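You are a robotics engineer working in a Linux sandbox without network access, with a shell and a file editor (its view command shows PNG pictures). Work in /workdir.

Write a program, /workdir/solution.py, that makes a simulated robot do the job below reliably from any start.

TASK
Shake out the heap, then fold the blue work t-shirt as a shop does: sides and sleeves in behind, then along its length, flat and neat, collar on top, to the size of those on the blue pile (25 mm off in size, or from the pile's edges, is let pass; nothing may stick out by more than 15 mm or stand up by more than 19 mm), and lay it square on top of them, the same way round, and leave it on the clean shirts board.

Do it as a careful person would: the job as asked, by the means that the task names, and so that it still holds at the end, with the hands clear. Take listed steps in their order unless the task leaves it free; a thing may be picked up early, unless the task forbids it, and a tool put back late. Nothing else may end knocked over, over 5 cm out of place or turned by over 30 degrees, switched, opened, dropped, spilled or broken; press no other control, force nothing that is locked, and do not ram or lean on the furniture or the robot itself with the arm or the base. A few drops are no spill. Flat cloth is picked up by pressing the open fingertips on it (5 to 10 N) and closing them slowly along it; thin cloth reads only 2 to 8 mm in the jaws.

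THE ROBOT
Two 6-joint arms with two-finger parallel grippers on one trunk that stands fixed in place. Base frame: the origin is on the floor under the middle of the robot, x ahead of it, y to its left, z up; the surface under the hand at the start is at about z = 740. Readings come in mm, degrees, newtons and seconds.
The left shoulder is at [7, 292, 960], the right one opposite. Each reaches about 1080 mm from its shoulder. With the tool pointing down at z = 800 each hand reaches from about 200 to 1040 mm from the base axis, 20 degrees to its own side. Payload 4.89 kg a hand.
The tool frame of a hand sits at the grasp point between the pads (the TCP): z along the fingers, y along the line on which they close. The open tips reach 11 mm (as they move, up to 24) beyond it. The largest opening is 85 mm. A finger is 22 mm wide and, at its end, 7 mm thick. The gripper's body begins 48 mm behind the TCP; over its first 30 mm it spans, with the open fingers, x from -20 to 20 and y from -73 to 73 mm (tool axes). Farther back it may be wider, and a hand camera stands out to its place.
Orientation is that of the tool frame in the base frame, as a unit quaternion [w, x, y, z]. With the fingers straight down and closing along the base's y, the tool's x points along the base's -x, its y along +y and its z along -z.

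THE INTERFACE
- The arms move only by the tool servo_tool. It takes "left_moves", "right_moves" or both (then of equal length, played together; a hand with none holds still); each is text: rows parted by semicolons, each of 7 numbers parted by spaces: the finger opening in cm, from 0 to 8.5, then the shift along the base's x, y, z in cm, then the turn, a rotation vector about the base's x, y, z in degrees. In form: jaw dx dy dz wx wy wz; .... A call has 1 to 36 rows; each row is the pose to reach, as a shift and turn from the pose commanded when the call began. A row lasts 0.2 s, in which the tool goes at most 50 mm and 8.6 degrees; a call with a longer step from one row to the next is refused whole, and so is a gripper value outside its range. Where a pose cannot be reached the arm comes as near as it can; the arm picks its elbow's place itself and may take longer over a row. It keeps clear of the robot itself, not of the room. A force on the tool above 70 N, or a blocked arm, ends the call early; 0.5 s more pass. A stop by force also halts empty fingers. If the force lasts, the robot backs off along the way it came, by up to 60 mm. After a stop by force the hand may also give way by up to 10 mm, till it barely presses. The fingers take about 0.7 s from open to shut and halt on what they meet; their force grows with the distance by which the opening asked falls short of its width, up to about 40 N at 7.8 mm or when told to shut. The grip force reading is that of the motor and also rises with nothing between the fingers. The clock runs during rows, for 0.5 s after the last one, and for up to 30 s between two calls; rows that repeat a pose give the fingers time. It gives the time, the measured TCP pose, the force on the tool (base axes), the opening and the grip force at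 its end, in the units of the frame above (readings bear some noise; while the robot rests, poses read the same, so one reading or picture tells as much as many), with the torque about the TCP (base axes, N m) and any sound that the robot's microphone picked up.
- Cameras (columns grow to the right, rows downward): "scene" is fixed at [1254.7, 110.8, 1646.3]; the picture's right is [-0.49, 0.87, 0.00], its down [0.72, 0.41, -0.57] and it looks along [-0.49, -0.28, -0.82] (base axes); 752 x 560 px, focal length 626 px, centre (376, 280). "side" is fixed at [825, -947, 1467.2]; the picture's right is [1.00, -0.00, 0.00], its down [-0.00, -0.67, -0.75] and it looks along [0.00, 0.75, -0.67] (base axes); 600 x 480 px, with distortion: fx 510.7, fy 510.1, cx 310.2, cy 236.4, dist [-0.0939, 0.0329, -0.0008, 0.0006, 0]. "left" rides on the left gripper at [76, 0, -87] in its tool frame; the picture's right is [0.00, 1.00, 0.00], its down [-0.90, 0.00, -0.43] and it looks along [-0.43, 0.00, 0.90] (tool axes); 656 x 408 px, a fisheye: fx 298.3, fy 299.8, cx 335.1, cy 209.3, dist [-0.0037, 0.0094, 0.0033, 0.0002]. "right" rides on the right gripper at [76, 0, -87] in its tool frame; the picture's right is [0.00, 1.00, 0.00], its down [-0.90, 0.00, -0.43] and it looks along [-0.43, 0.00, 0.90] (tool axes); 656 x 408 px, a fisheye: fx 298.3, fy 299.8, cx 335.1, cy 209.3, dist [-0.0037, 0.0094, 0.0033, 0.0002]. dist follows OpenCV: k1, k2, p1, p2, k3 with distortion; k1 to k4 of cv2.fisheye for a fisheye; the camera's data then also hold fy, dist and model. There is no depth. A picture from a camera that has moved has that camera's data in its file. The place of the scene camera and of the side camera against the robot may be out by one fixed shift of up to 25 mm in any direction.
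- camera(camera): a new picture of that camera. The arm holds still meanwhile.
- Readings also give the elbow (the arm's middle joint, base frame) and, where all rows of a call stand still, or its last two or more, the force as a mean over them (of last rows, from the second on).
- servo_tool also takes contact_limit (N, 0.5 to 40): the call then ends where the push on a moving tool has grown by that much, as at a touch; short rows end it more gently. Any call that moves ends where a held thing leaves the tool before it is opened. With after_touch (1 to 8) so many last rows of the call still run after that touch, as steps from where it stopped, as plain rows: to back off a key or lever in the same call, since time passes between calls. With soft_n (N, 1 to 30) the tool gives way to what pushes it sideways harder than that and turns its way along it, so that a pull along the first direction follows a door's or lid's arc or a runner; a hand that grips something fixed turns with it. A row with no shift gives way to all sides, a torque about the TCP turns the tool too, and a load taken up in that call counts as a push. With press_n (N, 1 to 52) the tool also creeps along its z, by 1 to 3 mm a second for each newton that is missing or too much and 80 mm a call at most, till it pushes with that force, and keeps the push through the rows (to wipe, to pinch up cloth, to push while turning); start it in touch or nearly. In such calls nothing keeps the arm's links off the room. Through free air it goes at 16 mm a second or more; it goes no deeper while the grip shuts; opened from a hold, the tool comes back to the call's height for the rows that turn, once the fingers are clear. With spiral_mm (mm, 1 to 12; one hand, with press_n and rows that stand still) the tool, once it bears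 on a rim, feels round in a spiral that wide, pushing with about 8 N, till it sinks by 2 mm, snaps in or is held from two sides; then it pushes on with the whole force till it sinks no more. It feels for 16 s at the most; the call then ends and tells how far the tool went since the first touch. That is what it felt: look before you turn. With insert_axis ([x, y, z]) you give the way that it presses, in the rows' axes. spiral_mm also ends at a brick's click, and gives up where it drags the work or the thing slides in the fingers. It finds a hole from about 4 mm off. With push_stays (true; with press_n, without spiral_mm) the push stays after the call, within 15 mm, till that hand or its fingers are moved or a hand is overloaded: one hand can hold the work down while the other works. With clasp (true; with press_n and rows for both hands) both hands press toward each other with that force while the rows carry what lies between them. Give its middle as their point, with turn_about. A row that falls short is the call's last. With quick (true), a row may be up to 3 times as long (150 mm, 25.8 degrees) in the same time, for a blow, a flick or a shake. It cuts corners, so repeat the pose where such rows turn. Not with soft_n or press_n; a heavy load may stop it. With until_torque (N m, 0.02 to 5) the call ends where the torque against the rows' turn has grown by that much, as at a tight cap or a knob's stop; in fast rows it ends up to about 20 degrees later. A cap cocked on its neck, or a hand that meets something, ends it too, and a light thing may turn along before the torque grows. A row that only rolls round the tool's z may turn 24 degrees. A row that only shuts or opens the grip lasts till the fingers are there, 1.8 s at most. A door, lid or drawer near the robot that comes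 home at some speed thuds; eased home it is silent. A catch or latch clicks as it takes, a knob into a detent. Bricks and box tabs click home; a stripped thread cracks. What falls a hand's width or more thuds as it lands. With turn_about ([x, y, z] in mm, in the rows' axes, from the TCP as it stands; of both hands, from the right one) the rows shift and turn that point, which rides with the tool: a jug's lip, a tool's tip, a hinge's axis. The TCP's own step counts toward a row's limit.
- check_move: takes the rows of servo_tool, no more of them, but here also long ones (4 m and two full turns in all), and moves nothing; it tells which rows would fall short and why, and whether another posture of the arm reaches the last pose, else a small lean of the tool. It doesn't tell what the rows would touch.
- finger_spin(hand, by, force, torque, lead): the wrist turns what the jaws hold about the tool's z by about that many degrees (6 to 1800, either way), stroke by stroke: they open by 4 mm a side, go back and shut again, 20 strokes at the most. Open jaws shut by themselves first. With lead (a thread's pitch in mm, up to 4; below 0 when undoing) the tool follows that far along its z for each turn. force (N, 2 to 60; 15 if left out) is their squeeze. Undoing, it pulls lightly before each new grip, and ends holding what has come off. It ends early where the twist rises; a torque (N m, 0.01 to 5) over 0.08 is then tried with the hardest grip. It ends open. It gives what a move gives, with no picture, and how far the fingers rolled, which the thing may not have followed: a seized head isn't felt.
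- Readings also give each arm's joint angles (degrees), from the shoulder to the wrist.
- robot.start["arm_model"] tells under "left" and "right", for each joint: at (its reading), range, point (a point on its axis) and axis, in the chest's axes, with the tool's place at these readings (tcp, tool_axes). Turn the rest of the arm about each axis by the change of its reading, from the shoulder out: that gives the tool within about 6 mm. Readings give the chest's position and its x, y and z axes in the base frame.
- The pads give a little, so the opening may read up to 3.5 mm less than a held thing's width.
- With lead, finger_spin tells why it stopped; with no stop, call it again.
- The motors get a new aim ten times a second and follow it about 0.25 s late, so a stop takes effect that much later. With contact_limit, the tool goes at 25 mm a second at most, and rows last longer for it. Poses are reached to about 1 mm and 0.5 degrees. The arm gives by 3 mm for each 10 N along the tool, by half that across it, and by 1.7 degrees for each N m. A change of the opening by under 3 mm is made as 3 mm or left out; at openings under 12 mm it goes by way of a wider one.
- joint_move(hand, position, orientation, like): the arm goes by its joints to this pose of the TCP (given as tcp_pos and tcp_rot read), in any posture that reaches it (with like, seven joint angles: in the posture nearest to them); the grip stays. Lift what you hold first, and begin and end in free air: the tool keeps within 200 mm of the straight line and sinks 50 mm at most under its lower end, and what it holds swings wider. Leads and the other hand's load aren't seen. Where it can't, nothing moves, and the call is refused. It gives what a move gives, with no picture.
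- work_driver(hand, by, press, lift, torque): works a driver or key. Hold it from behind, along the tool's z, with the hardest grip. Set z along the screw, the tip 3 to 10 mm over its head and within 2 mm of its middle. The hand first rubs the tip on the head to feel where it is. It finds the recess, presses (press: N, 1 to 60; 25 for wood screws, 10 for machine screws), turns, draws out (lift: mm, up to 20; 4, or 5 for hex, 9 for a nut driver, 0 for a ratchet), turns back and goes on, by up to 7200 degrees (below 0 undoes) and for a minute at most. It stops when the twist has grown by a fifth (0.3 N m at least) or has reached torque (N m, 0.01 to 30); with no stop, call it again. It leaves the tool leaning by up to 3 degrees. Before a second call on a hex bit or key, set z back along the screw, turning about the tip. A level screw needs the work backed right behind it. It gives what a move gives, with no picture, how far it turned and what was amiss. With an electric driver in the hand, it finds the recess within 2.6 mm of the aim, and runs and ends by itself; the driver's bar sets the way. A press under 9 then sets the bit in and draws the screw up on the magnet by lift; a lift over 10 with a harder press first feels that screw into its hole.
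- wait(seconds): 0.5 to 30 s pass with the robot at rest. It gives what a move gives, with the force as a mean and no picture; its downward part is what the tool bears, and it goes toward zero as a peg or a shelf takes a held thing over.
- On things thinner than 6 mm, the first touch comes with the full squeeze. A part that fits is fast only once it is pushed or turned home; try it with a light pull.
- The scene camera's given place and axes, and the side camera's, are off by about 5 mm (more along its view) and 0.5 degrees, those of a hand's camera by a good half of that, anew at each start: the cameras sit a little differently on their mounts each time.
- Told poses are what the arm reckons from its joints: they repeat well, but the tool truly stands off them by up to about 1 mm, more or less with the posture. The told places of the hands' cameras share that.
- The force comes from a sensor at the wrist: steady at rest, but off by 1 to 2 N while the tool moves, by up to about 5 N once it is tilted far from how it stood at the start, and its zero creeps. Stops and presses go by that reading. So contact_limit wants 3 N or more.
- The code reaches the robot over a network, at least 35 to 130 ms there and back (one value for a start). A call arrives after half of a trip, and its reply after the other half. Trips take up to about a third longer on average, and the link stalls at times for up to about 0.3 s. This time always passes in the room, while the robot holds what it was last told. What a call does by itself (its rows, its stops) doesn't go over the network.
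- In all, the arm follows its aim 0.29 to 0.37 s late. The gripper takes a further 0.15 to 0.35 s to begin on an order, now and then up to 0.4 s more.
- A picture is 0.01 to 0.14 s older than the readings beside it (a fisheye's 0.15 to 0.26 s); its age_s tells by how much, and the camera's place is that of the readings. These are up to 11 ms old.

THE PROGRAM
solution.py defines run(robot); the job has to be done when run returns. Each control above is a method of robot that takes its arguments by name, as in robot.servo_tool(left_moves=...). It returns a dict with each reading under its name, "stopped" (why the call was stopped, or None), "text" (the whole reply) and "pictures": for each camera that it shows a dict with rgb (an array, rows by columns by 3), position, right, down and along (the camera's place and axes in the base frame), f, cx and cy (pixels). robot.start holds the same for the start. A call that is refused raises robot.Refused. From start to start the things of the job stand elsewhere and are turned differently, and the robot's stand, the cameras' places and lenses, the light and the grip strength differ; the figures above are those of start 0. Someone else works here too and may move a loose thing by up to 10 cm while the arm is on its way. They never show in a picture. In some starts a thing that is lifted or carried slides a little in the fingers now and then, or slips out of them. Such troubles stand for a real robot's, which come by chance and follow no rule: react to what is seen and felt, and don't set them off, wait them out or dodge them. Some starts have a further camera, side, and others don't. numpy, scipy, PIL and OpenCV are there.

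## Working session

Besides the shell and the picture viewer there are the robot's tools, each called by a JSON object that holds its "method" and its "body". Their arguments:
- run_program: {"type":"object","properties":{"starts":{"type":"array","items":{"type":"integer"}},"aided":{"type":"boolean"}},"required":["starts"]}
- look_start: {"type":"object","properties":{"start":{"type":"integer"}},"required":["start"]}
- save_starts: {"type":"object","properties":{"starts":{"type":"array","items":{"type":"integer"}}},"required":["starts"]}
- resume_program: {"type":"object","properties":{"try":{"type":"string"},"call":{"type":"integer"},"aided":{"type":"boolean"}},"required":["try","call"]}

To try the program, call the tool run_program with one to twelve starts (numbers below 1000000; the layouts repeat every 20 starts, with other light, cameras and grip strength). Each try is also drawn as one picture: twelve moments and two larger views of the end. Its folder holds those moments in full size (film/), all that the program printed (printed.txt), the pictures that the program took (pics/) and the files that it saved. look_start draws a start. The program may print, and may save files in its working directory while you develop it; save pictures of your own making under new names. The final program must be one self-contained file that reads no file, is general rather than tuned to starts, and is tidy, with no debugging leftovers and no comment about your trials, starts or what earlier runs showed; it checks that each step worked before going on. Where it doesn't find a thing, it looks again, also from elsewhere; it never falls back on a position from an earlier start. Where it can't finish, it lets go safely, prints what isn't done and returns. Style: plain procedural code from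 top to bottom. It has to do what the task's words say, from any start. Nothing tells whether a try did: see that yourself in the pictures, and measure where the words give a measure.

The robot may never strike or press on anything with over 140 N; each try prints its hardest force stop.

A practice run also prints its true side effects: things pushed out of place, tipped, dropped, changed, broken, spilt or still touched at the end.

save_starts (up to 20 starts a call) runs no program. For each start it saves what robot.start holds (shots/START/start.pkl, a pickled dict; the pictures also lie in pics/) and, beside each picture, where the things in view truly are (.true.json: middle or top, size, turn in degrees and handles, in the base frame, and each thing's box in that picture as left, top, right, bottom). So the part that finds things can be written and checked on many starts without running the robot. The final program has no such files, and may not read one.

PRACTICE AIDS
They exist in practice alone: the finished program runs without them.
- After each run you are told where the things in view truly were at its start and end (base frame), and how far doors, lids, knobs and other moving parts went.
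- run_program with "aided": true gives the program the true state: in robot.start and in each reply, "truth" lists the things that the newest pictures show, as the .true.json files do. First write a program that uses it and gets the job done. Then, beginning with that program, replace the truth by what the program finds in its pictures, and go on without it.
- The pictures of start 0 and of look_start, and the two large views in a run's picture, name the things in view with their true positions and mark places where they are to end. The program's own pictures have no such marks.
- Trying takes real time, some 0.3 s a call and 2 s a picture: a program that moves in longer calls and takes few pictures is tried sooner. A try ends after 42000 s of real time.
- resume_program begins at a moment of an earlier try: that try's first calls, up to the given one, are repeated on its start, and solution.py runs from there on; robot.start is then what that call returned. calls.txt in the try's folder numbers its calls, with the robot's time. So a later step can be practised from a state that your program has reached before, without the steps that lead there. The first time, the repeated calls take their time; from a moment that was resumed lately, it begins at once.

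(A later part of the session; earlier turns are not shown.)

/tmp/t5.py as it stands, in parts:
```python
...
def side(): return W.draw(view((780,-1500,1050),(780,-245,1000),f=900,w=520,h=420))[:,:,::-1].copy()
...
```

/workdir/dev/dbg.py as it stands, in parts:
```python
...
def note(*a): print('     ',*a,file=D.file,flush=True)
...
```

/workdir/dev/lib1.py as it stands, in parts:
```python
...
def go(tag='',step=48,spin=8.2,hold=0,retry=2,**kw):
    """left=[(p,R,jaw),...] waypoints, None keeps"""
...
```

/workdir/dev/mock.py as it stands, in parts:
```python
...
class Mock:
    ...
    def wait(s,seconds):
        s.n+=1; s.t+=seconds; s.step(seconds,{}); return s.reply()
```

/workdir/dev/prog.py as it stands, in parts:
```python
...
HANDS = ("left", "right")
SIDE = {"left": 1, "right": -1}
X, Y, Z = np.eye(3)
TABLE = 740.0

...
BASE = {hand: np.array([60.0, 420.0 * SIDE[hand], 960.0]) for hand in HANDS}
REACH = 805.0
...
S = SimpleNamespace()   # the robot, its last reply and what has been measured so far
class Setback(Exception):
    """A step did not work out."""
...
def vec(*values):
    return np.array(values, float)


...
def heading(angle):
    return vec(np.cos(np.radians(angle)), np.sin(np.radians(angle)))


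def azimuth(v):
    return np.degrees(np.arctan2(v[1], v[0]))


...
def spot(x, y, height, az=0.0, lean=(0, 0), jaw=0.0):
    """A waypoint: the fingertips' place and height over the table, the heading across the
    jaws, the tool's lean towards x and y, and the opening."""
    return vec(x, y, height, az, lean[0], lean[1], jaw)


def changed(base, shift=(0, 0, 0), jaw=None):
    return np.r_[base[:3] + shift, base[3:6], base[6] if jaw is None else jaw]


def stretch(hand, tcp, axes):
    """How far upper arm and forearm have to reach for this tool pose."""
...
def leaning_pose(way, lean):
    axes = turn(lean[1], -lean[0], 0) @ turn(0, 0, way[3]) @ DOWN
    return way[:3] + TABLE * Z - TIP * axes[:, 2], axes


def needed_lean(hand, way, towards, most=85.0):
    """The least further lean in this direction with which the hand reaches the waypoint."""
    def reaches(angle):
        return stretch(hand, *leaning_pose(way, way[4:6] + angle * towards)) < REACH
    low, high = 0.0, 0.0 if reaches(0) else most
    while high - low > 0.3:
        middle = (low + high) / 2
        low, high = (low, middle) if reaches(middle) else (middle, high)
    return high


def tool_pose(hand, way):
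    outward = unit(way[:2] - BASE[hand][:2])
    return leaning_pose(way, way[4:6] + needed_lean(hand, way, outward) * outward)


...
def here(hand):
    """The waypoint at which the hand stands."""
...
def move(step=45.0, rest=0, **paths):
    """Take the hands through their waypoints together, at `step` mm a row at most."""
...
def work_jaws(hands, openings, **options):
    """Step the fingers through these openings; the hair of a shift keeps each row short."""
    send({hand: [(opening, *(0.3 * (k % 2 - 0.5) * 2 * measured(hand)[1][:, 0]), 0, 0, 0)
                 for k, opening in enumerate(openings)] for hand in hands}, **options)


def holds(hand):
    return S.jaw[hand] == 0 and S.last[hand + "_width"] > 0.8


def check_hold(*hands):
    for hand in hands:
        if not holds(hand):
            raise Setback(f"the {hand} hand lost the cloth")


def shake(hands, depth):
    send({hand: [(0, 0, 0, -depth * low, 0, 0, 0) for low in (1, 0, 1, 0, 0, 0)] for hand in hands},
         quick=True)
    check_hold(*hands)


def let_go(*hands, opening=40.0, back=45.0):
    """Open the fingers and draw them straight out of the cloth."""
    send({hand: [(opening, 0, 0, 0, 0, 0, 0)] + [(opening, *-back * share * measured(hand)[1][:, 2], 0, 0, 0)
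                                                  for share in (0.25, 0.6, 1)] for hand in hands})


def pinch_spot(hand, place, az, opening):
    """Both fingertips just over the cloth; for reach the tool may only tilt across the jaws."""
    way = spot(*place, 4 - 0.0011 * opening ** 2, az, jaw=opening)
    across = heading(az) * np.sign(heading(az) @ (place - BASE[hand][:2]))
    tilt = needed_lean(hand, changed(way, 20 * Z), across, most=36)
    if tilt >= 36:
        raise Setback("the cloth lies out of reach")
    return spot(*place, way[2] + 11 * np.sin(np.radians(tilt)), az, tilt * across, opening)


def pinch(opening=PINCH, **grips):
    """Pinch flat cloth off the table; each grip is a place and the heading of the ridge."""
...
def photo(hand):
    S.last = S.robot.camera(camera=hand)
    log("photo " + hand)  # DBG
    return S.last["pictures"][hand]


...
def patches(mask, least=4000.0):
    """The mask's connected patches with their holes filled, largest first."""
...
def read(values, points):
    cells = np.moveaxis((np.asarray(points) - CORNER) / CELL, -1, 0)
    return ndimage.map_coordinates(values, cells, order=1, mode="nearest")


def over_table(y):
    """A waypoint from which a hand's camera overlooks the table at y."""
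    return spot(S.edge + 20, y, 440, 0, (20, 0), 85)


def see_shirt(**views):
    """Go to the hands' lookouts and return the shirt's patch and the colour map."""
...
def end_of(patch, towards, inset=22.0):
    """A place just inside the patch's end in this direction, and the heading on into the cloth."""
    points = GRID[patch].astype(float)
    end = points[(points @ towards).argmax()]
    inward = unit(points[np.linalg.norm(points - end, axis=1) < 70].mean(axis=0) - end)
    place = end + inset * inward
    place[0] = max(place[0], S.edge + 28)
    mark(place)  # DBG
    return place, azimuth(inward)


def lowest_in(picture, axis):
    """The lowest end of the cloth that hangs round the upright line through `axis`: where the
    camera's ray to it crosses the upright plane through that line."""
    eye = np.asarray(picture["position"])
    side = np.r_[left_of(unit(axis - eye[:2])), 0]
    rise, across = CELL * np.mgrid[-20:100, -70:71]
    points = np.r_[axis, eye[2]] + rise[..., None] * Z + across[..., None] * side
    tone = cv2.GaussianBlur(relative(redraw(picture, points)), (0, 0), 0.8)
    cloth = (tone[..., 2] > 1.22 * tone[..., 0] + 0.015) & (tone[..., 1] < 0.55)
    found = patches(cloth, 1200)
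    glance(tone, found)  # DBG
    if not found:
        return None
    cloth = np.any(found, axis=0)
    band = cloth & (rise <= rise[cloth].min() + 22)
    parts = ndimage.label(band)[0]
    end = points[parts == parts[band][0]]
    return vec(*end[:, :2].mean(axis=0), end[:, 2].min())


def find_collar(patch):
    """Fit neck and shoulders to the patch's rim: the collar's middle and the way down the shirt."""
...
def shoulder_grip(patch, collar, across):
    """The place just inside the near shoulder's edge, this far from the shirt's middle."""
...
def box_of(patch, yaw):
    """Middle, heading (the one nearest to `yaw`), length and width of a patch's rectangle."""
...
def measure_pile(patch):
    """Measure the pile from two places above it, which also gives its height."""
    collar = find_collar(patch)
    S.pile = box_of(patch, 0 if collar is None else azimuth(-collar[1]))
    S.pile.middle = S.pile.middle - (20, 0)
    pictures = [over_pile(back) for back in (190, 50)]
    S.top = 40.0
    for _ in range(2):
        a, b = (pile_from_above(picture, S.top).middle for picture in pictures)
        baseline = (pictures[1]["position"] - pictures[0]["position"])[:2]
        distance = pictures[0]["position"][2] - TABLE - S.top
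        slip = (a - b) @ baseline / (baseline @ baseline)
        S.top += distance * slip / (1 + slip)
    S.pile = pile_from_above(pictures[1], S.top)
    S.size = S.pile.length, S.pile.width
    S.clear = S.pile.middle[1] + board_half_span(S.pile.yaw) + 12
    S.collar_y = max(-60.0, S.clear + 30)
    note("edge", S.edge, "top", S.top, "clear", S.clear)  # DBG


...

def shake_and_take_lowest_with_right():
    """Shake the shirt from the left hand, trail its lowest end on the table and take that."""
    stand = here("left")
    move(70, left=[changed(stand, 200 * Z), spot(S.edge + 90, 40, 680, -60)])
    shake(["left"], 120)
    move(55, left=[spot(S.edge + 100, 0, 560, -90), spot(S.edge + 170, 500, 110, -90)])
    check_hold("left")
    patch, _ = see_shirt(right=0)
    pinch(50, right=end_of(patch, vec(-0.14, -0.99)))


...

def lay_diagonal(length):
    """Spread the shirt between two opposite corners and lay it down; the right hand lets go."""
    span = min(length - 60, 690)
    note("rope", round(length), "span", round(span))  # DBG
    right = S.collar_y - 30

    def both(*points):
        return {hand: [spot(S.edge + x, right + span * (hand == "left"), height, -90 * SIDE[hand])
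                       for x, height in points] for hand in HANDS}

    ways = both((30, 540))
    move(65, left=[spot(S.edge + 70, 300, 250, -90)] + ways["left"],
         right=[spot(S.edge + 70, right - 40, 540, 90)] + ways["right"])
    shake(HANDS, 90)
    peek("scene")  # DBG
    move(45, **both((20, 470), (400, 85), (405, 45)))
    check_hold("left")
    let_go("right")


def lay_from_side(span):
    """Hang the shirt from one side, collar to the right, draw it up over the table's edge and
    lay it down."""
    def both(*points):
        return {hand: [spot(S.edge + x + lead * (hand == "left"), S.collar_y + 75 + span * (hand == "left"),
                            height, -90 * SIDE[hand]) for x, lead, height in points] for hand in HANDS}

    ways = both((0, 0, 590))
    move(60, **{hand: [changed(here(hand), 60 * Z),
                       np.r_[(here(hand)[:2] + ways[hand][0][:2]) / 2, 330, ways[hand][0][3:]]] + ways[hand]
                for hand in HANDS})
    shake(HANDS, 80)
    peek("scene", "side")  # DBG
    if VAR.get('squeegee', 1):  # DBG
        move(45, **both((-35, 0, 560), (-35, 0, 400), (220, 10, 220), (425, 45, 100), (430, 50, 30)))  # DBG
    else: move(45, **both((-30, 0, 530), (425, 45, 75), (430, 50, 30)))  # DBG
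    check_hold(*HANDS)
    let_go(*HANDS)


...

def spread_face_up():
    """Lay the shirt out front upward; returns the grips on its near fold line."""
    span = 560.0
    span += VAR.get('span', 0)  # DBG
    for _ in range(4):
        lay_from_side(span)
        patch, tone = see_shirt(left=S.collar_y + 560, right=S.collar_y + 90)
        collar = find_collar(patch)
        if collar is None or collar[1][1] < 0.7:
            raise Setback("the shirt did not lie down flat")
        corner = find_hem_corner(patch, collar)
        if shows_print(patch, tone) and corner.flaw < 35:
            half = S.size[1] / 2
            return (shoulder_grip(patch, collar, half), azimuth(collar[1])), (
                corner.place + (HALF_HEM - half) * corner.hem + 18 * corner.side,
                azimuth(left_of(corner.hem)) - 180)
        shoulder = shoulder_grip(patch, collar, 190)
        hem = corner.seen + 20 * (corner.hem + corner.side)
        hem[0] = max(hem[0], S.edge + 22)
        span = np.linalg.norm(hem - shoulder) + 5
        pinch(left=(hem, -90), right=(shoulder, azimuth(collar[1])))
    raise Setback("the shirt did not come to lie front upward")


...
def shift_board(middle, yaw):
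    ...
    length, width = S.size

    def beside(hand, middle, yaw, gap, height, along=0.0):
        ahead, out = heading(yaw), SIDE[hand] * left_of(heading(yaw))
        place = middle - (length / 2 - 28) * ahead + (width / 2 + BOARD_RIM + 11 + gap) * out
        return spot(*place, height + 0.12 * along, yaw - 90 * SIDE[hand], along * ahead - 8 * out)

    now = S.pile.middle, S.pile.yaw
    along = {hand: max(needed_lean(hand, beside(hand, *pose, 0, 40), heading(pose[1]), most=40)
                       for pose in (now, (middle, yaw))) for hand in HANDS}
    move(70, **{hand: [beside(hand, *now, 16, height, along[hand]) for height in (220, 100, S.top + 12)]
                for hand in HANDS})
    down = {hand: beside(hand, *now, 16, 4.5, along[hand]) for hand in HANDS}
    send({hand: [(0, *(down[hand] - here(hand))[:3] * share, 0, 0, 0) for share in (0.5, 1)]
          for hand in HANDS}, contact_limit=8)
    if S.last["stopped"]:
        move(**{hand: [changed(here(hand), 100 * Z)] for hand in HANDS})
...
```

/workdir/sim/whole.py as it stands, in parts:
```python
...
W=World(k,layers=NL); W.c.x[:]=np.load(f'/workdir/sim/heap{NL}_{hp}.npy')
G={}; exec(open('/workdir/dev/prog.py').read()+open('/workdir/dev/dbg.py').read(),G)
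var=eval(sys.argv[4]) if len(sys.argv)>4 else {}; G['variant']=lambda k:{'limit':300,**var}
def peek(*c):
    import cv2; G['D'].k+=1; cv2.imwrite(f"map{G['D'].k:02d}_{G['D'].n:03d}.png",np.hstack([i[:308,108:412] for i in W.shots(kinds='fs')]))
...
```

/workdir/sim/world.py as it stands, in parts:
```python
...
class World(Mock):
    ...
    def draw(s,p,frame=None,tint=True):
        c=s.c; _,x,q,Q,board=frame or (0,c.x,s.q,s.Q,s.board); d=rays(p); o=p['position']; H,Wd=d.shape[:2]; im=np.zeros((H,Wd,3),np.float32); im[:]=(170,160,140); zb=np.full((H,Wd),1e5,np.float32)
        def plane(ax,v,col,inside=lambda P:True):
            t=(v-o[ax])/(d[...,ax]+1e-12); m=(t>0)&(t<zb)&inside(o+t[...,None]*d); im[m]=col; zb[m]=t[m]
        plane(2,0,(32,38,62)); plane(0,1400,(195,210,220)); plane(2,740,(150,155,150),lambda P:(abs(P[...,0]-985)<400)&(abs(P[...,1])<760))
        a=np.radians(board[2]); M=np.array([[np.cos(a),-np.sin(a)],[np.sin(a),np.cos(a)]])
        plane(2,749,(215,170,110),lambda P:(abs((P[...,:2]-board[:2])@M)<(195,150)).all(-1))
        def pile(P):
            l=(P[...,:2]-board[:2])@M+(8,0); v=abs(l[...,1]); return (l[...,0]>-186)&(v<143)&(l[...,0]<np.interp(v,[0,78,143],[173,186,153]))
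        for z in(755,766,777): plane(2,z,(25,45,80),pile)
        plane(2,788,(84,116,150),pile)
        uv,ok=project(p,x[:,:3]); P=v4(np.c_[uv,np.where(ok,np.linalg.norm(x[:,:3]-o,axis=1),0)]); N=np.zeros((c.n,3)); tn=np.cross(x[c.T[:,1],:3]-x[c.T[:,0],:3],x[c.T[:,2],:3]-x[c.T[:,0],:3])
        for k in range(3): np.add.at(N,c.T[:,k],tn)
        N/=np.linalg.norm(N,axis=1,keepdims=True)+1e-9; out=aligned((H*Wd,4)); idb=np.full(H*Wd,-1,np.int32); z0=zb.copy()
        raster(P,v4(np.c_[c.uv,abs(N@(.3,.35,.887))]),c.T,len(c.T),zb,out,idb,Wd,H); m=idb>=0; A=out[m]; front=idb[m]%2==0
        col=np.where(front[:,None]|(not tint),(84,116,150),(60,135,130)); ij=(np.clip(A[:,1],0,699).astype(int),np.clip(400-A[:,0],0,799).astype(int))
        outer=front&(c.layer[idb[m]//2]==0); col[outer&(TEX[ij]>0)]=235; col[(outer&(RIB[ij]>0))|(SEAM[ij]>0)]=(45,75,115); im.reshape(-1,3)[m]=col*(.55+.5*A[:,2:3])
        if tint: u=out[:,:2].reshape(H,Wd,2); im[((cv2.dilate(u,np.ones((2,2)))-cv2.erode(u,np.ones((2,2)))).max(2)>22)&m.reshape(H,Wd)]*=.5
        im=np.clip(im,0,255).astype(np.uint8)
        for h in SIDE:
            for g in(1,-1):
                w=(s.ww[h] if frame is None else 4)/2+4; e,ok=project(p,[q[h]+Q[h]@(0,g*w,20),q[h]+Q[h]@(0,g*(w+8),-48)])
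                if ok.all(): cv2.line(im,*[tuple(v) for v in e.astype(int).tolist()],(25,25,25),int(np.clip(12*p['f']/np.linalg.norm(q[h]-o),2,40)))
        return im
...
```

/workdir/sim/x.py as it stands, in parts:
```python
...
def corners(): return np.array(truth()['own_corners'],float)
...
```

View /workdir/v/m.png

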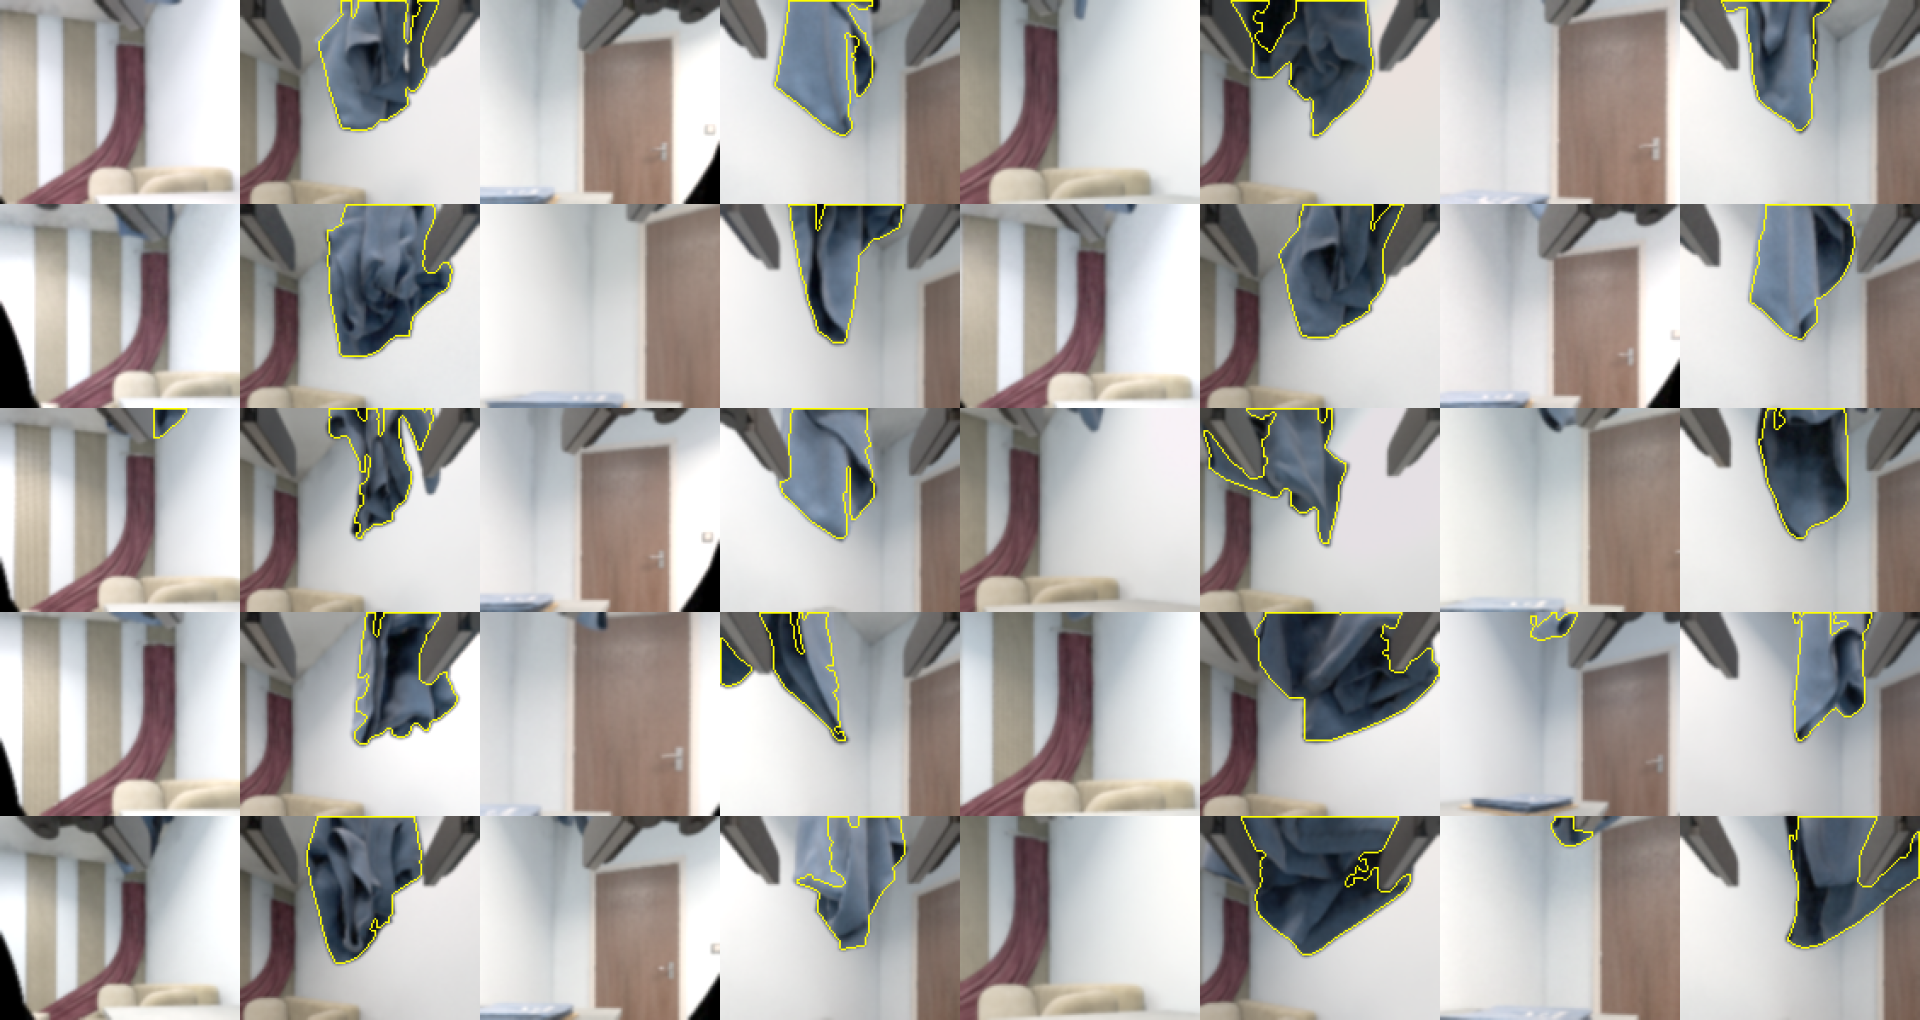

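```bash
cd /workdir; python3 - <<'E'
p=open('dev/prog.py').read()
p=p.replace('SIDE = {"left": 1, "right": -1}\n','SIDE = {"left": 1, "right": -1}\nOTHER = {"left": "right", "right": "left"}\n')
p=p.replace("(tone[..., 2] > 1.22 * tone[..., 0] + 0.015) & (tone[..., 1] < 0.55)\n    found = patches(cloth, 1200)",
"(tone[..., 2] > 1.14 * tone[..., 0] + 0.008) & (tone[..., 1] < 0.55)\n    found = [patch for patch in patches(cloth, 1200) if rise[patch].max() > 40]")
a=p.index('def needed_lean('); b=p.index('def tool_pose(')
p=p[:a]+'''def needed_lean(hand, way, towards, most):
    """The least further lean in this direction with which the hand reaches the waypoint."""
    def reaches(angle):
        return stretch(hand, *leaning_pose(way, way[4:6] + angle * towards)) < REACH
    if reaches(0):
        return 0.0
    low, high = 0.0, most
    if not reaches(high):
        raise Setback(f"a place is out of the {hand} hand's reach")
    while high - low > 0.3:
        middle = (low + high) / 2
        low, high = (low, middle) if reaches(middle) else (middle, high)
    return high


'''+p[b:]
p=p.replace("    return leaning_pose(way, way[4:6] + needed_lean(hand, way, outward) * outward)","    most = np.interp(way[2], (0, 300, 900), (50, 80, 115)) - way[4:6] @ outward\n    return leaning_pose(way, way[4:6] + needed_lean(hand, way, outward, max(most, 0)) * outward)")
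p=p.replace('''    tilt = needed_lean(hand, changed(way, 20 * Z), across, most=36)
    if tilt >= 36:
        raise Setback("the cloth lies out of reach")
''','''    tilt = needed_lean(hand, changed(way, 20 * Z), across, 36)
''')
p=p.replace(", most=40)",", 40)")
a=p.index('def shake_and_take_lowest_with_right('); b=p.index('def lay_diagonal(')
p=p[:a]+'''def hanging(hand, height):
    """A waypoint from which the shirt hangs over the table where the other hand gets at it."""
    return spot(S.edge + 60, 100 * SIDE[hand], height, -45 * SIDE[hand])


def facing(hand, place, angle, back, up):
    """A waypoint with the open hand level and pointing at this place, from the hand's own side."""
    az = -SIDE[hand] * angle
    return spot(*place[:2] - back * heading(az), place[2] - TABLE + up, az, 90 * heading(az), 85)


def side_view(hand, place):
    """A waypoint from which the hand's camera sees this place from well to the side."""
    return changed(facing(hand, place, 70, 190, 50), (110, 0, 0))


def sight(hand, axis):
    """The camera's place and the hanging shirt's lowest end, as a mean over one swing."""
    ends = []
    for pause in (0, 0.55):
        if pause:
            S.last = S.robot.wait(seconds=pause)
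        picture = photo(hand)
        ends.append(lowest_in(picture, axis))
        if ends[-1] is None:
            return None, None
    note("ends", np.round(ends).tolist())  # DBG
    return np.asarray(picture["position"]), np.mean(ends, axis=0)


def take_lowest(hand, drop):
    """Shake the shirt from the other hand, and take the end that then hangs lowest, expected
    `drop` below it. Returns the distance between the hands."""
    holder = OTHER[hand]
    top = hanging(holder, min(drop + 260, 930))
    end = vec(*top[:2], TABLE + top[2] - drop)
    move(65, **{holder: [top], hand: [changed(side_view(hand, end), (0, 70 * SIDE[hand], 0))]})
    shake([holder], 120)
    for _ in range(6):
        lift = np.clip(TABLE + 190 - end[2], 0, 940 - top[2])
        top, end = changed(top, lift * Z), vec(*top[:2], max(end[2] + lift, TABLE + 150))
        move(60, rest=2, **{holder: [top], hand: [side_view(hand, end)]})
        check_hold(holder)
        first_eye, first = sight(hand, end[:2])
        if first is None or abs(first[2] - end[2] - 25) > 65:
            end[2] = end[2] + 120 if first is None else first[2] - 15
            continue
        move(65, rest=2, **{hand: [facing(hand, first, 35, 170, 55)]})
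        eye, second = sight(hand, first[:2])
        if second is None:
            continue
        share = np.linalg.solve(np.c_[second - eye, first_eye - first][:2], (first_eye - eye)[:2])[0]
        end = eye + np.clip(share, 0.6, 1.5) * (second - eye)
        note("end", end.round(), "share", round(share, 2))  # DBG
        move(40, **{hand: [facing(hand, end, 35, back, 24) for back in (90, -20)]})
        peek(hand)  # DBG
        work_jaws([hand], [0] * 6)
        if holds(hand):
            return np.linalg.norm(here(hand)[:3] - here(holder)[:3])
        move(**{hand: [changed(here(hand), jaw=85), facing(hand, end, 35, 170, 24)]})
    raise Setback("the shirt's lowest end could not be taken")


def hand_over(hand, length):
    """This hand raises its end of the shirt while the other lowers its own and lets go."""
    giver = OTHER[hand]
    ways = [changed(hanging(hand, 430), (0, -80 * SIDE[hand], 0)), hanging(hand, 640)]
    move(65, **{hand: ways, giver: [spot(S.edge + 60, way[1] + 0.63 * length * SIDE[giver], way[2] + up * length,
                                         -60 * SIDE[giver]) for way, up in zip(ways, (0.55, -0.35))]})
    check_hold(hand)
    let_go(giver, opening=85, back=70)


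def take_diagonal(holder, drop):
    """Pass the shirt from hand to hand by its lowest end until it is held by opposite corners."""
    for turn_number in range(4):
        length = take_lowest(OTHER[holder], drop)
        note("length", round(length))  # DBG
        if length > 670 and (turn_number or drop > 700):
            return length
        holder, drop = OTHER[holder], 740
        hand_over(holder, length)
    raise Setback("the shirt did not come loose")


'''+p[b:]
a=p.index('def lay_diagonal('); b=p.index('def lay_from_side(')
p=p[:a]+'''def lay_diagonal(length):
    """Spread the shirt between two opposite corners and lay it down; the right hand lets go."""
    span = min(length - 25, 700)
    right = S.collar_y - 30

    def both(*points):
        return {hand: [spot(S.edge + x, right + span * (hand == "left"), height, -90 * SIDE[hand])
                       for x, height in points] for hand in HANDS}

    ways = both((40, 540))
    for hand in HANDS:
        way = (here(hand) + ways[hand][0]) / 2
        ways[hand].insert(0, np.r_[way[0], way[1] + 50 * SIDE[hand], way[2:6], 0])
    move(65, **ways)
    shake(HANDS, 90)
    peek("scene")  # DBG
    move(45, **both((20, 470), (400, 85), (405, 45)))
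    check_hold("left")
    let_go("right")


'''+p[b:]
a=p.index('    shake_and_take_lowest_with_right()\n'); b=p.index('def spread_face_up(')
p=p[:a]+'''    move(70, left=[changed(here("left"), 220 * Z)])
    holder, drop = "left", 470
    for _ in range(3):
        lay_diagonal(take_diagonal(holder, drop))
        patch, _ = see_shirt(right=130)
        collar = find_collar(patch)
        if collar is not None and collar[1][1] > 0:
            pinch(right=(shoulder_grip(patch, collar, 190), azimuth(collar[1])))
            return
        place, _ = end_of(patch, vec(-1, 0))
        pinch(50, right=(place, azimuth(place - BASE["right"][:2])))
        let_go("left", opening=85)
        move(70, left=[over_table(500)], right=[changed(here("right"), (0, -80, 300))])
        holder, drop = "right", 740
    raise Setback("the collar did not come to light")


'''+p[b:]
p=p.replace('''    """A place just inside the patch's end in this direction, and the heading on into the cloth."""''','''    """A place just inside the patch's end in this direction."""''').replace("    return place, azimuth(inward)\n","    return place\n").replace("place, _ = end_of(","place = end_of(")
# survey: take the pile's heading from its box alone until it is seen from above
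p=p.replace('''    collar = find_collar(patch)
    S.pile = box_of(patch, 0 if collar is None else azimuth(-collar[1]))
''','''    S.pile = box_of(patch, 0)
''')
open('dev/prog.py','w').write(p)
w=open('sim/world.py').read()
w=w.replace("im.reshape(-1,3)[m]=col*(.55+.5*A[:,2:3])","im.reshape(-1,3)[m]=col*(.55+.5*A[:,2:3])*(1 if tint or p['along'][2]<-.3 else .6)").replace("im[:]=(170,160,140)","im[:]=(190,200,205)")
open('sim/world.py','w').write(w)
E
sed -i "s/^mont(sorted(glob.glob('map\*.png')).*/mont(sorted(glob.glob('map*.png'))[5:],f'\/workdir\/v\/m{hp}.png',5,400)/" sim/whole.py
(timeout 560 python3 sim/whole.py 12 0 > /tmp/o0.txt 2>&1 &  timeout 560 python3 sim/whole.py 3 1 > /tmp/o1.txt 2>&1; wait); cat /tmp/o0.txt /tmp/o1.txt; grep -v "photo" /tmp/w/0_start12/log.txt | sed 's/ F\[[^]]*\]//g; s/{.quick.: True}//' | cut -c1-170
```

```text
WARN call 12 of 9 rows {('right', 'singular'): (8, 8)} {'left': [634.0, 106.0, 1490.0], 'right': [682.0, -171.0, 1050.0]}
WARN call 13 of 6 rows {('right', 'singular'): (8, 5)} {'left': [634.0, 106.0, 1490.0]}
WARN call 14 of 5 rows {('right', 'singular'): (10, 0)} {'left': [634.0, 106.0, 1490.0], 'right': [682.0, -101.0, 1050.0]}
WARN call 30 of 6 rows {('left', 'singular'): (8, 5)} {'left': [682.0, 171.0, 980.0], 'right': [626.0, -111.0, 1679.0]}
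WARN call 31 of 6 rows {('left', 'singular'): (8, 5)} {'right': [626.0, -111.0, 1679.0]}
WARN call 32 of 7 rows {('left', 'singular'): (9, 0)} {'left': [682.0, 101.0, 980.0], 'right': [626.0, -111.0, 1679.0]}
WARN call 44 of 6 rows {('right', 'singular'): (8, 5)} {'left': [626.0, 111.0, 1679.0], 'right': [682.0, -171.0, 980.0]}
WARN call 45 of 6 rows {('right', 'singular'): (8, 5)} {'left': [626.0, 111.0, 1679.0]}
WARN call 46 of 7 rows {('right', 'singular'): (9, 0)} {'left': [626.0, 111.0, 1679.0], 'right': [682.0, -101.0, 980.0]}
WARN call 58 of 6 rows {('left', 'singular'): (8, 5)} {'left': [682.0, 171.0, 980.0], 'right': [626.0, -111.0, 1679.0]}
WARN call 59 of 6 rows {('left', 'singular'): (8, 5)} {'right': [626.0, -111.0, 1679.0]}
WARN call 60 of 7 rows {('left', 'singular'): (9, 0)} {'left': [682.0, 101.0, 980.0], 'right': [626.0, -111.0, 1679.0]}
Traceback (most recent call last):
  File "<string>", line 908, in run
  File "<string>", line 859, in run
  File "<string>", line 683, in shake_out
  File "<string>", line 632, in take_diagonal
Setback: the shirt did not come loose

t 82 board [ 923. -447.    9.] along -338.0 -104.0 across 400.0 614.0 top 1411.0
WARN call 10 of 8 rows {('right', 'singular'): (8, 7)} {'left': [634.0, 106.0, 1490.0], 'right': [682.0, -171.0, 1050.0]}
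WARN call 11 of 6 rows {('right', 'singular'): (8, 5)} {'left': [634.0, 106.0, 1490.0]}
WARN call 12 of 5 rows {('right', 'singular'): (10, 0)} {'left': [634.0, 106.0, 1490.0], 'right': [682.0, -101.0, 1050.0]}
WARN call 28 of 6 rows {('left', 'singular'): (8, 5)} {'left': [682.0, 171.0, 980.0], 'right': [626.0, -111.0, 1679.0]}
WARN call 29 of 6 rows {('left', 'singular'): (8, 5)} {'right': [626.0, -111.0, 1679.0]}
WARN call 30 of 7 rows {('left', 'singular'): (9, 0)} {'left': [682.0, 101.0, 980.0], 'right': [626.0, -111.0, 1679.0]}
WARN call 46 of 6 rows {('right', 'singular'): (8, 5)} {'left': [626.0, 111.0, 1679.0], 'right': [682.0, -171.0, 980.0]}
WARN call 47 of 6 rows {('right', 'singular'): (8, 5)} {'left': [626.0, 111.0, 1679.0]}
WARN call 48 of 7 rows {('right', 'singular'): (9, 0)} {'left': [626.0, 111.0, 1679.0], 'right': [682.0, -101.0, 980.0]}
WARN call 60 of 6 rows {('left', 'singular'): (8, 5)} {'left': [682.0, 171.0, 980.0], 'right': [626.0, -111.0, 1679.0]}
WARN call 61 of 6 rows {('left', 'singular'): (8, 5)} {'right': [626.0, -111.0, 1679.0]}
WARN call 62 of 7 rows {('left', 'singular'): (9, 0)} {'left': [682.0, 101.0, 980.0], 'right': [626.0, -111.0, 1679.0]}
Traceback (most recent call last):
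  File "<string>", line 908, in run
  File "<string>", line 859, in run
  File "<string>", line 683, in shake_out
  File "<string>", line 632, in take_diagonal
Setback: the shirt did not come loose

t 78 board [ 909. -339.   16.] along -253.0 -40.0 across 304.0 571.0 top 1390.0
      0_start12 {'limit': 300} 09:00:42
  1 [    9s t=2.1] survey>move  l:[560,480,440,0,20,0] w85.0 g0 r:[560,-150,460,0,18,0] w85.0 g0
         T [[812,167,780],[871,133,752],[939,17,755],[756,108,769],[830,69,748]] 0 858
  3 [    9s t=4.2] measure_pile>over_pile>move  l:[560,480,440,0,20,0] w85.0 g0 r:[781,-462,400,90,0,0] w85.0 g0
         T [[812,167,780],[871,133,752],[939,17,755],[756,108,769],[830,69,748]] 0 858
  5 [    9s t=5.5] measure_pile>over_pile>move  l:[560,480,440,0,20,0] w85.0 g0 r:[900,-462,400,90,10,-1] w85.0 g0
         T [[812,167,780],[871,133,752],[939,17,755],[756,108,769],[830,69,748]] 0 858
      pile 40.0 [ 916.6 -446.4] 9.1 379 292
      pile 40.0 [ 914.6 -446.2] 9.1 378 292
      pile 49.44505937336003 [ 914.  -448.4] 9.0 371 286
      pile 49.44505937336003 [ 914.5 -448.1] 9.1 371 286
      pile 46.987422953396035 [ 914.4 -447.4] 9.1 373 287
      edge 585.0 top 46.987422953396035 clear -254.60507433667084
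  7 [   10s t=8.4] shake_out>grab_heap>move  l:[955,155,75,-16,6,-2] w40.0 g0 r:[605,-380,440,0,20,0] w85.0 g0
  8 [   10s t=10.1] shake_out>grab_heap>work_jaws  l:[955,155,75,-16,6,-2] w0.0 g38 r:[605,-380,440,0,20,0] w85.0 g0
  9 [   10s t=12.2] shake_out>grab_heap>move  l:[955,155,35,-16,5,-1] w40.0 g0 r:[605,-380,440,0,20,0] w85.0 g0
 10 [   16s t=13.9] shake_out>grab_heap>work_jaws  l:[955,155,35,-16,5,-1] w3.0 g38 r:[605,-380,440,0,20,0] w85.0 g0
 11 [   22s t=15.2] shake_out>move  l:[955,155,255,-16,14,-4] w3.0 g38 r:[605,-380,440,0,20,0] w85.0 g0
 12 [   28s t=17.5] take_diagonal>take_lowest>move  l:[645,100,730,-45,28,-15] w3.0 g38 r:[690,-149,310,70,31,85] w85.0 g0
 13 [   32s t=19.2] take_diagonal>take_lowest>shake  l:[645,100,730,-45,28,-15] w3.0 g38 r:[690,-149,310,70,31,85] w85.0 g0
 14 [   36s t=20.7] take_diagonal>take_lowest>move  l:[645,100,730,-45,28,-15] w3.0 g38 r:[690,-79,310,70,31,85] w85.0 g0
         T [[599,157,1192],[616,159,1346],[648,158,1016],[667,53,931],[571,92,937]] 0 1500
         T [[595,158,1192],[616,159,1346],[637,141,1015],[648,41,931],[558,84,939]] 0 1501
      ends [[591.0, 99.0, 924.0], [583.0, 98.0, 924.0]]
 17 [   42s t=22.8] take_diagonal>take_lowest>move  l:[645,100,751,-45,31,-17] w3.0 g38 r:[690,-79,240,70,31,85] w85.0 g0
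         T [[602,160,1212],[623,162,1367],[655,144,1036],[661,43,951],[572,92,957]] 0 1521
         T [[597,160,1212],[620,162,1368],[641,153,1036],[659,49,951],[562,86,959]] 0 1521
      ends [[656.0, 100.0, 927.0], [648.0, 100.0, 927.0]]
 20 [   48s t=25.0] take_diagonal>take_lowest>move  l:[645,100,751,-45,31,-17] w3.0 g38 r:[513,3,242,35,74,52] w85.0 g0
         T [[599,159,1212],[622,162,1368],[643,145,1036],[656,42,951],[566,88,958]] 0 1521
         T [[599,160,1212],[621,163,1368],[647,150,1036],[661,47,951],[567,89,958]] 0 1521
      ends [[664.0, 83.0, 928.0], [663.0, 85.0, 931.0]]
      end [652.  77. 928.] share 0.95
 23 [   52s t=27.1] take_diagonal>take_lowest>move  l:[645,100,751,-45,31,-17] w3.0 g38 r:[668,89,212,35,74,52] w85.0 g0
 24 [   56s t=28.8] take_diagonal>take_lowest>work_jaws  l:[645,100,751,-45,31,-17] w3.0 g38 r:[668,89,212,35,74,52] w3.0 g38
      length 540
 25 [   64s t=31.4] take_diagonal>hand_over>move  l:[645,240,451,-60,0,0] w3.0 g38 r:[645,-100,640,45,15,8] w3.0 g38
 26 [   68s t=32.8] take_diagonal>hand_over>let_go  l:[645,240,521,-60,0,0] w85.0 g0 r:[645,-100,640,45,15,8] w3.0 g38
 27 [   72s t=34.5] take_diagonal>take_lowest>move  l:[690,149,240,-70,31,-85] w85.0 g0 r:[645,-100,930,45,59,32] w3.0 g38
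 28 [   77s t=36.1] take_diagonal>take_lowest>shake  l:[690,149,240,-70,31,-85] w85.0 g0 r:[645,-100,930,45,59,32] w3.0 g38
 29 [   82s t=38.0] take_diagonal>take_lowest>move  l:[690,79,240,-70,31,-85] w85.0 g0 r:[645,-100,930,45,59,32] w3.0 g38
         T [[595,-153,1114],[597,-78,995],[695,-98,1250],[651,-138,1519],[651,-119,1629]] 0 1686
         T [[596,-168,1116],[600,-112,995],[698,-107,1250],[652,-138,1519],[650,-120,1629]] 0 1686
      ends [[601.0, -99.0, 1009.0], [611.0, -99.0, 997.0]]
 32 [   88s t=40.3] take_diagonal>take_lowest>move  l:[467,-2,318,-35,74,-52] w85.0 g0 r:[645,-100,930,45,59,32] w3.0 g38
         T [[601,-168,1115],[607,-101,994],[705,-97,1251],[654,-134,1519],[650,-119,1628]] 0 1686
         T [[595,-159,1115],[597,-95,995],[693,-104,1250],[650,-138,1519],[650,-120,1629]] 0 1686
      ends [[613.0, -89.0, 1002.0], [612.0, -90.0, 1002.0]]
      end [ 608.  -87. 1001.] share 0.98
 35 [   95s t=42.5] take_diagonal>take_lowest>move  l:[625,-98,285,-35,74,-52] w85.0 g0 r:[645,-100,930,45,59,32] w3.0 g38
 36 [  100s t=44.2] take_diagonal>take_lowest>work_jaws  l:[625,-98,285,-35,74,-52] w3.0 g38 r:[645,-100,930,45,59,32] w3.0 g38
      length 645
 37 [  107s t=47.1] take_diagonal>hand_over>move  l:[645,100,640,-45,15,-8] w3.0 g38 r:[645,-307,414,60,0,0] w3.0 g38
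 38 [  111s t=48.5] take_diagonal>hand_over>let_go  l:[645,100,640,-45,15,-8] w3.0 g38 r:[645,-307,484,60,0,0] w85.0 g0
 39 [  115s t=50.1] take_diagonal>take_lowest>move  l:[645,100,930,-45,59,-32] w3.0 g38 r:[690,-149,240,70,31,85] w85.0 g0
 40 [  120s t=51.9] take_diagonal>take_lowest>shake  l:[645,100,930,-45,59,-32] w3.0 g38 r:[690,-149,240,70,31,85] w85.0 g0
 41 [  125s t=53.8] take_diagonal>take_lowest>move  l:[645,100,930,-45,59,-32] w3.0 g38 r:[690,-79,240,70,31,85] w85.0 g0
         T [[642,103,1251],[644,130,1665],[617,183,1189],[674,120,992],[671,32,1047]] 0 1686
         T [[638,89,1251],[645,130,1665],[624,170,1187],[671,87,991],[662,9,1049]] 0 1686
      ends [[654.0, 100.0, 989.0], [650.0, 100.0, 999.0]]
 44 [  130s t=56.0] take_diagonal>take_lowest>move  l:[645,100,930,-45,59,-32] w3.0 g38 r:[513,3,309,35,74,52] w85.0 g0
         T [[640,101,1251],[644,130,1665],[626,183,1189],[675,111,992],[665,27,1047]] 0 1686
         T [[639,99,1251],[645,130,1665],[626,180,1189],[672,105,991],[663,23,1047]] 0 1686
      ends [[648.0, 107.0, 990.0], [649.0, 105.0, 990.0]]
      end [652. 109. 991.] share 1.02
 47 [  136s t=58.2] take_diagonal>take_lowest>move  l:[645,100,930,-45,59,-32] w3.0 g38 r:[668,120,275,35,74,52] w85.0 g0
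 48 [  140s t=60.0] take_diagonal>take_lowest>work_jaws  l:[645,100,930,-45,59,-32] w3.0 g38 r:[668,120,275,35,74,52] w3.0 g38
      length 656
 49 [  148s t=62.9] take_diagonal>hand_over>move  l:[645,313,410,-60,0,0] w3.0 g38 r:[645,-100,640,45,15,8] w3.0 g38
 50 [  151s t=64.2] take_diagonal>hand_over>let_go  l:[645,313,480,-60,0,0] w85.0 g0 r:[645,-100,640,45,15,8] w3.0 g38
 51 [  155s t=65.8] take_diagonal>take_lowest>move  l:[690,149,240,-70,31,-85] w85.0 g0 r:[645,-100,930,45,59,32] w3.0 g38
 52 [  159s t=67.5] take_diagonal>take_lowest>shake  l:[690,149,240,-70,31,-85] w85.0 g0 r:[645,-100,930,45,59,32] w3.0 g38
 53 [  164s t=69.5] take_diagonal>take_lowest>move  l:[690,79,240,-70,31,-85] w85.0 g0 r:[645,-100,930,45,59,32] w3.0 g38
         T [[586,-125,1188],[598,-4,1014],[581,-85,1091],[623,-108,1652],[605,-77,1476]] 0 1686
         T [[596,-144,1188],[590,-30,1011],[584,-111,1090],[623,-108,1652],[603,-84,1474]] 0 1686
      ends [[671.0, -101.0, 1049.0], [640.0, -100.0, 1044.0]]
 56 [  172s t=71.9] take_diagonal>take_lowest>move  l:[690,79,342,-70,31,-85] w85.0 g0 r:[645,-100,930,45,59,32] w3.0 g38
         T [[593,-142,1189],[589,-26,1011],[581,-107,1091],[623,-108,1652],[602,-84,1475]] 0 1686
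         T [[597,-136,1188],[590,-22,1012],[583,-102,1090],[623,-108,1652],[603,-81,1475]] 0 1686
      ends [[595.0, -99.0, 1018.0], [592.0, -99.0, 1018.0]]
 59 [  178s t=74.2] take_diagonal>take_lowest>move  l:[454,-1,333,-35,74,-52] w85.0 g0 r:[645,-100,930,45,59,32] w3.0 g38
         T [[593,-147,1189],[590,-34,1010],[583,-115,1090],[623,-108,1652],[602,-85,1474]] 0 1686
         T [[591,-139,1188],[591,-23,1012],[582,-105,1090],[623,-108,1652],[602,-82,1475]] 0 1686
      ends [[628.0, -49.0, 1017.0], [636.0, -38.0, 1017.0]]
      end [ 607.  -34. 1015.] share 0.91
 62 [  185s t=76.4] take_diagonal>take_lowest>move  l:[623,-45,299,-35,74,-52] w85.0 g0 r:[645,-100,930,45,59,32] w3.0 g38
 63 [  189s t=78.1] take_diagonal>take_lowest>work_jaws  l:[623,-45,299,-35,74,-52] w3.0 g38 r:[645,-100,930,45,59,32] w3.0 g38
      length 634
 64 [  196s t=81.0] take_diagonal>hand_over>move  l:[645,100,640,-45,15,-8] w3.0 g38 r:[645,-299,418,60,0,0] w3.0 g38
 65 [  200s t=82.3] take_diagonal>hand_over>let_go  l:[645,100,640,-45,15,-8] w3.0 g38 r:[645,-299,488,60,0,0] w85.0 g0
      Traceback (most recent call last):
  File "<string>", line 908, in run
  File "<string>", line 859, in run
  File "<string>", line 683, in shake_out
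  File "<string>", line 632, in take_diagonal
Setback: the shirt did not come loose

      end 09:04:02 cpu 179.5
```

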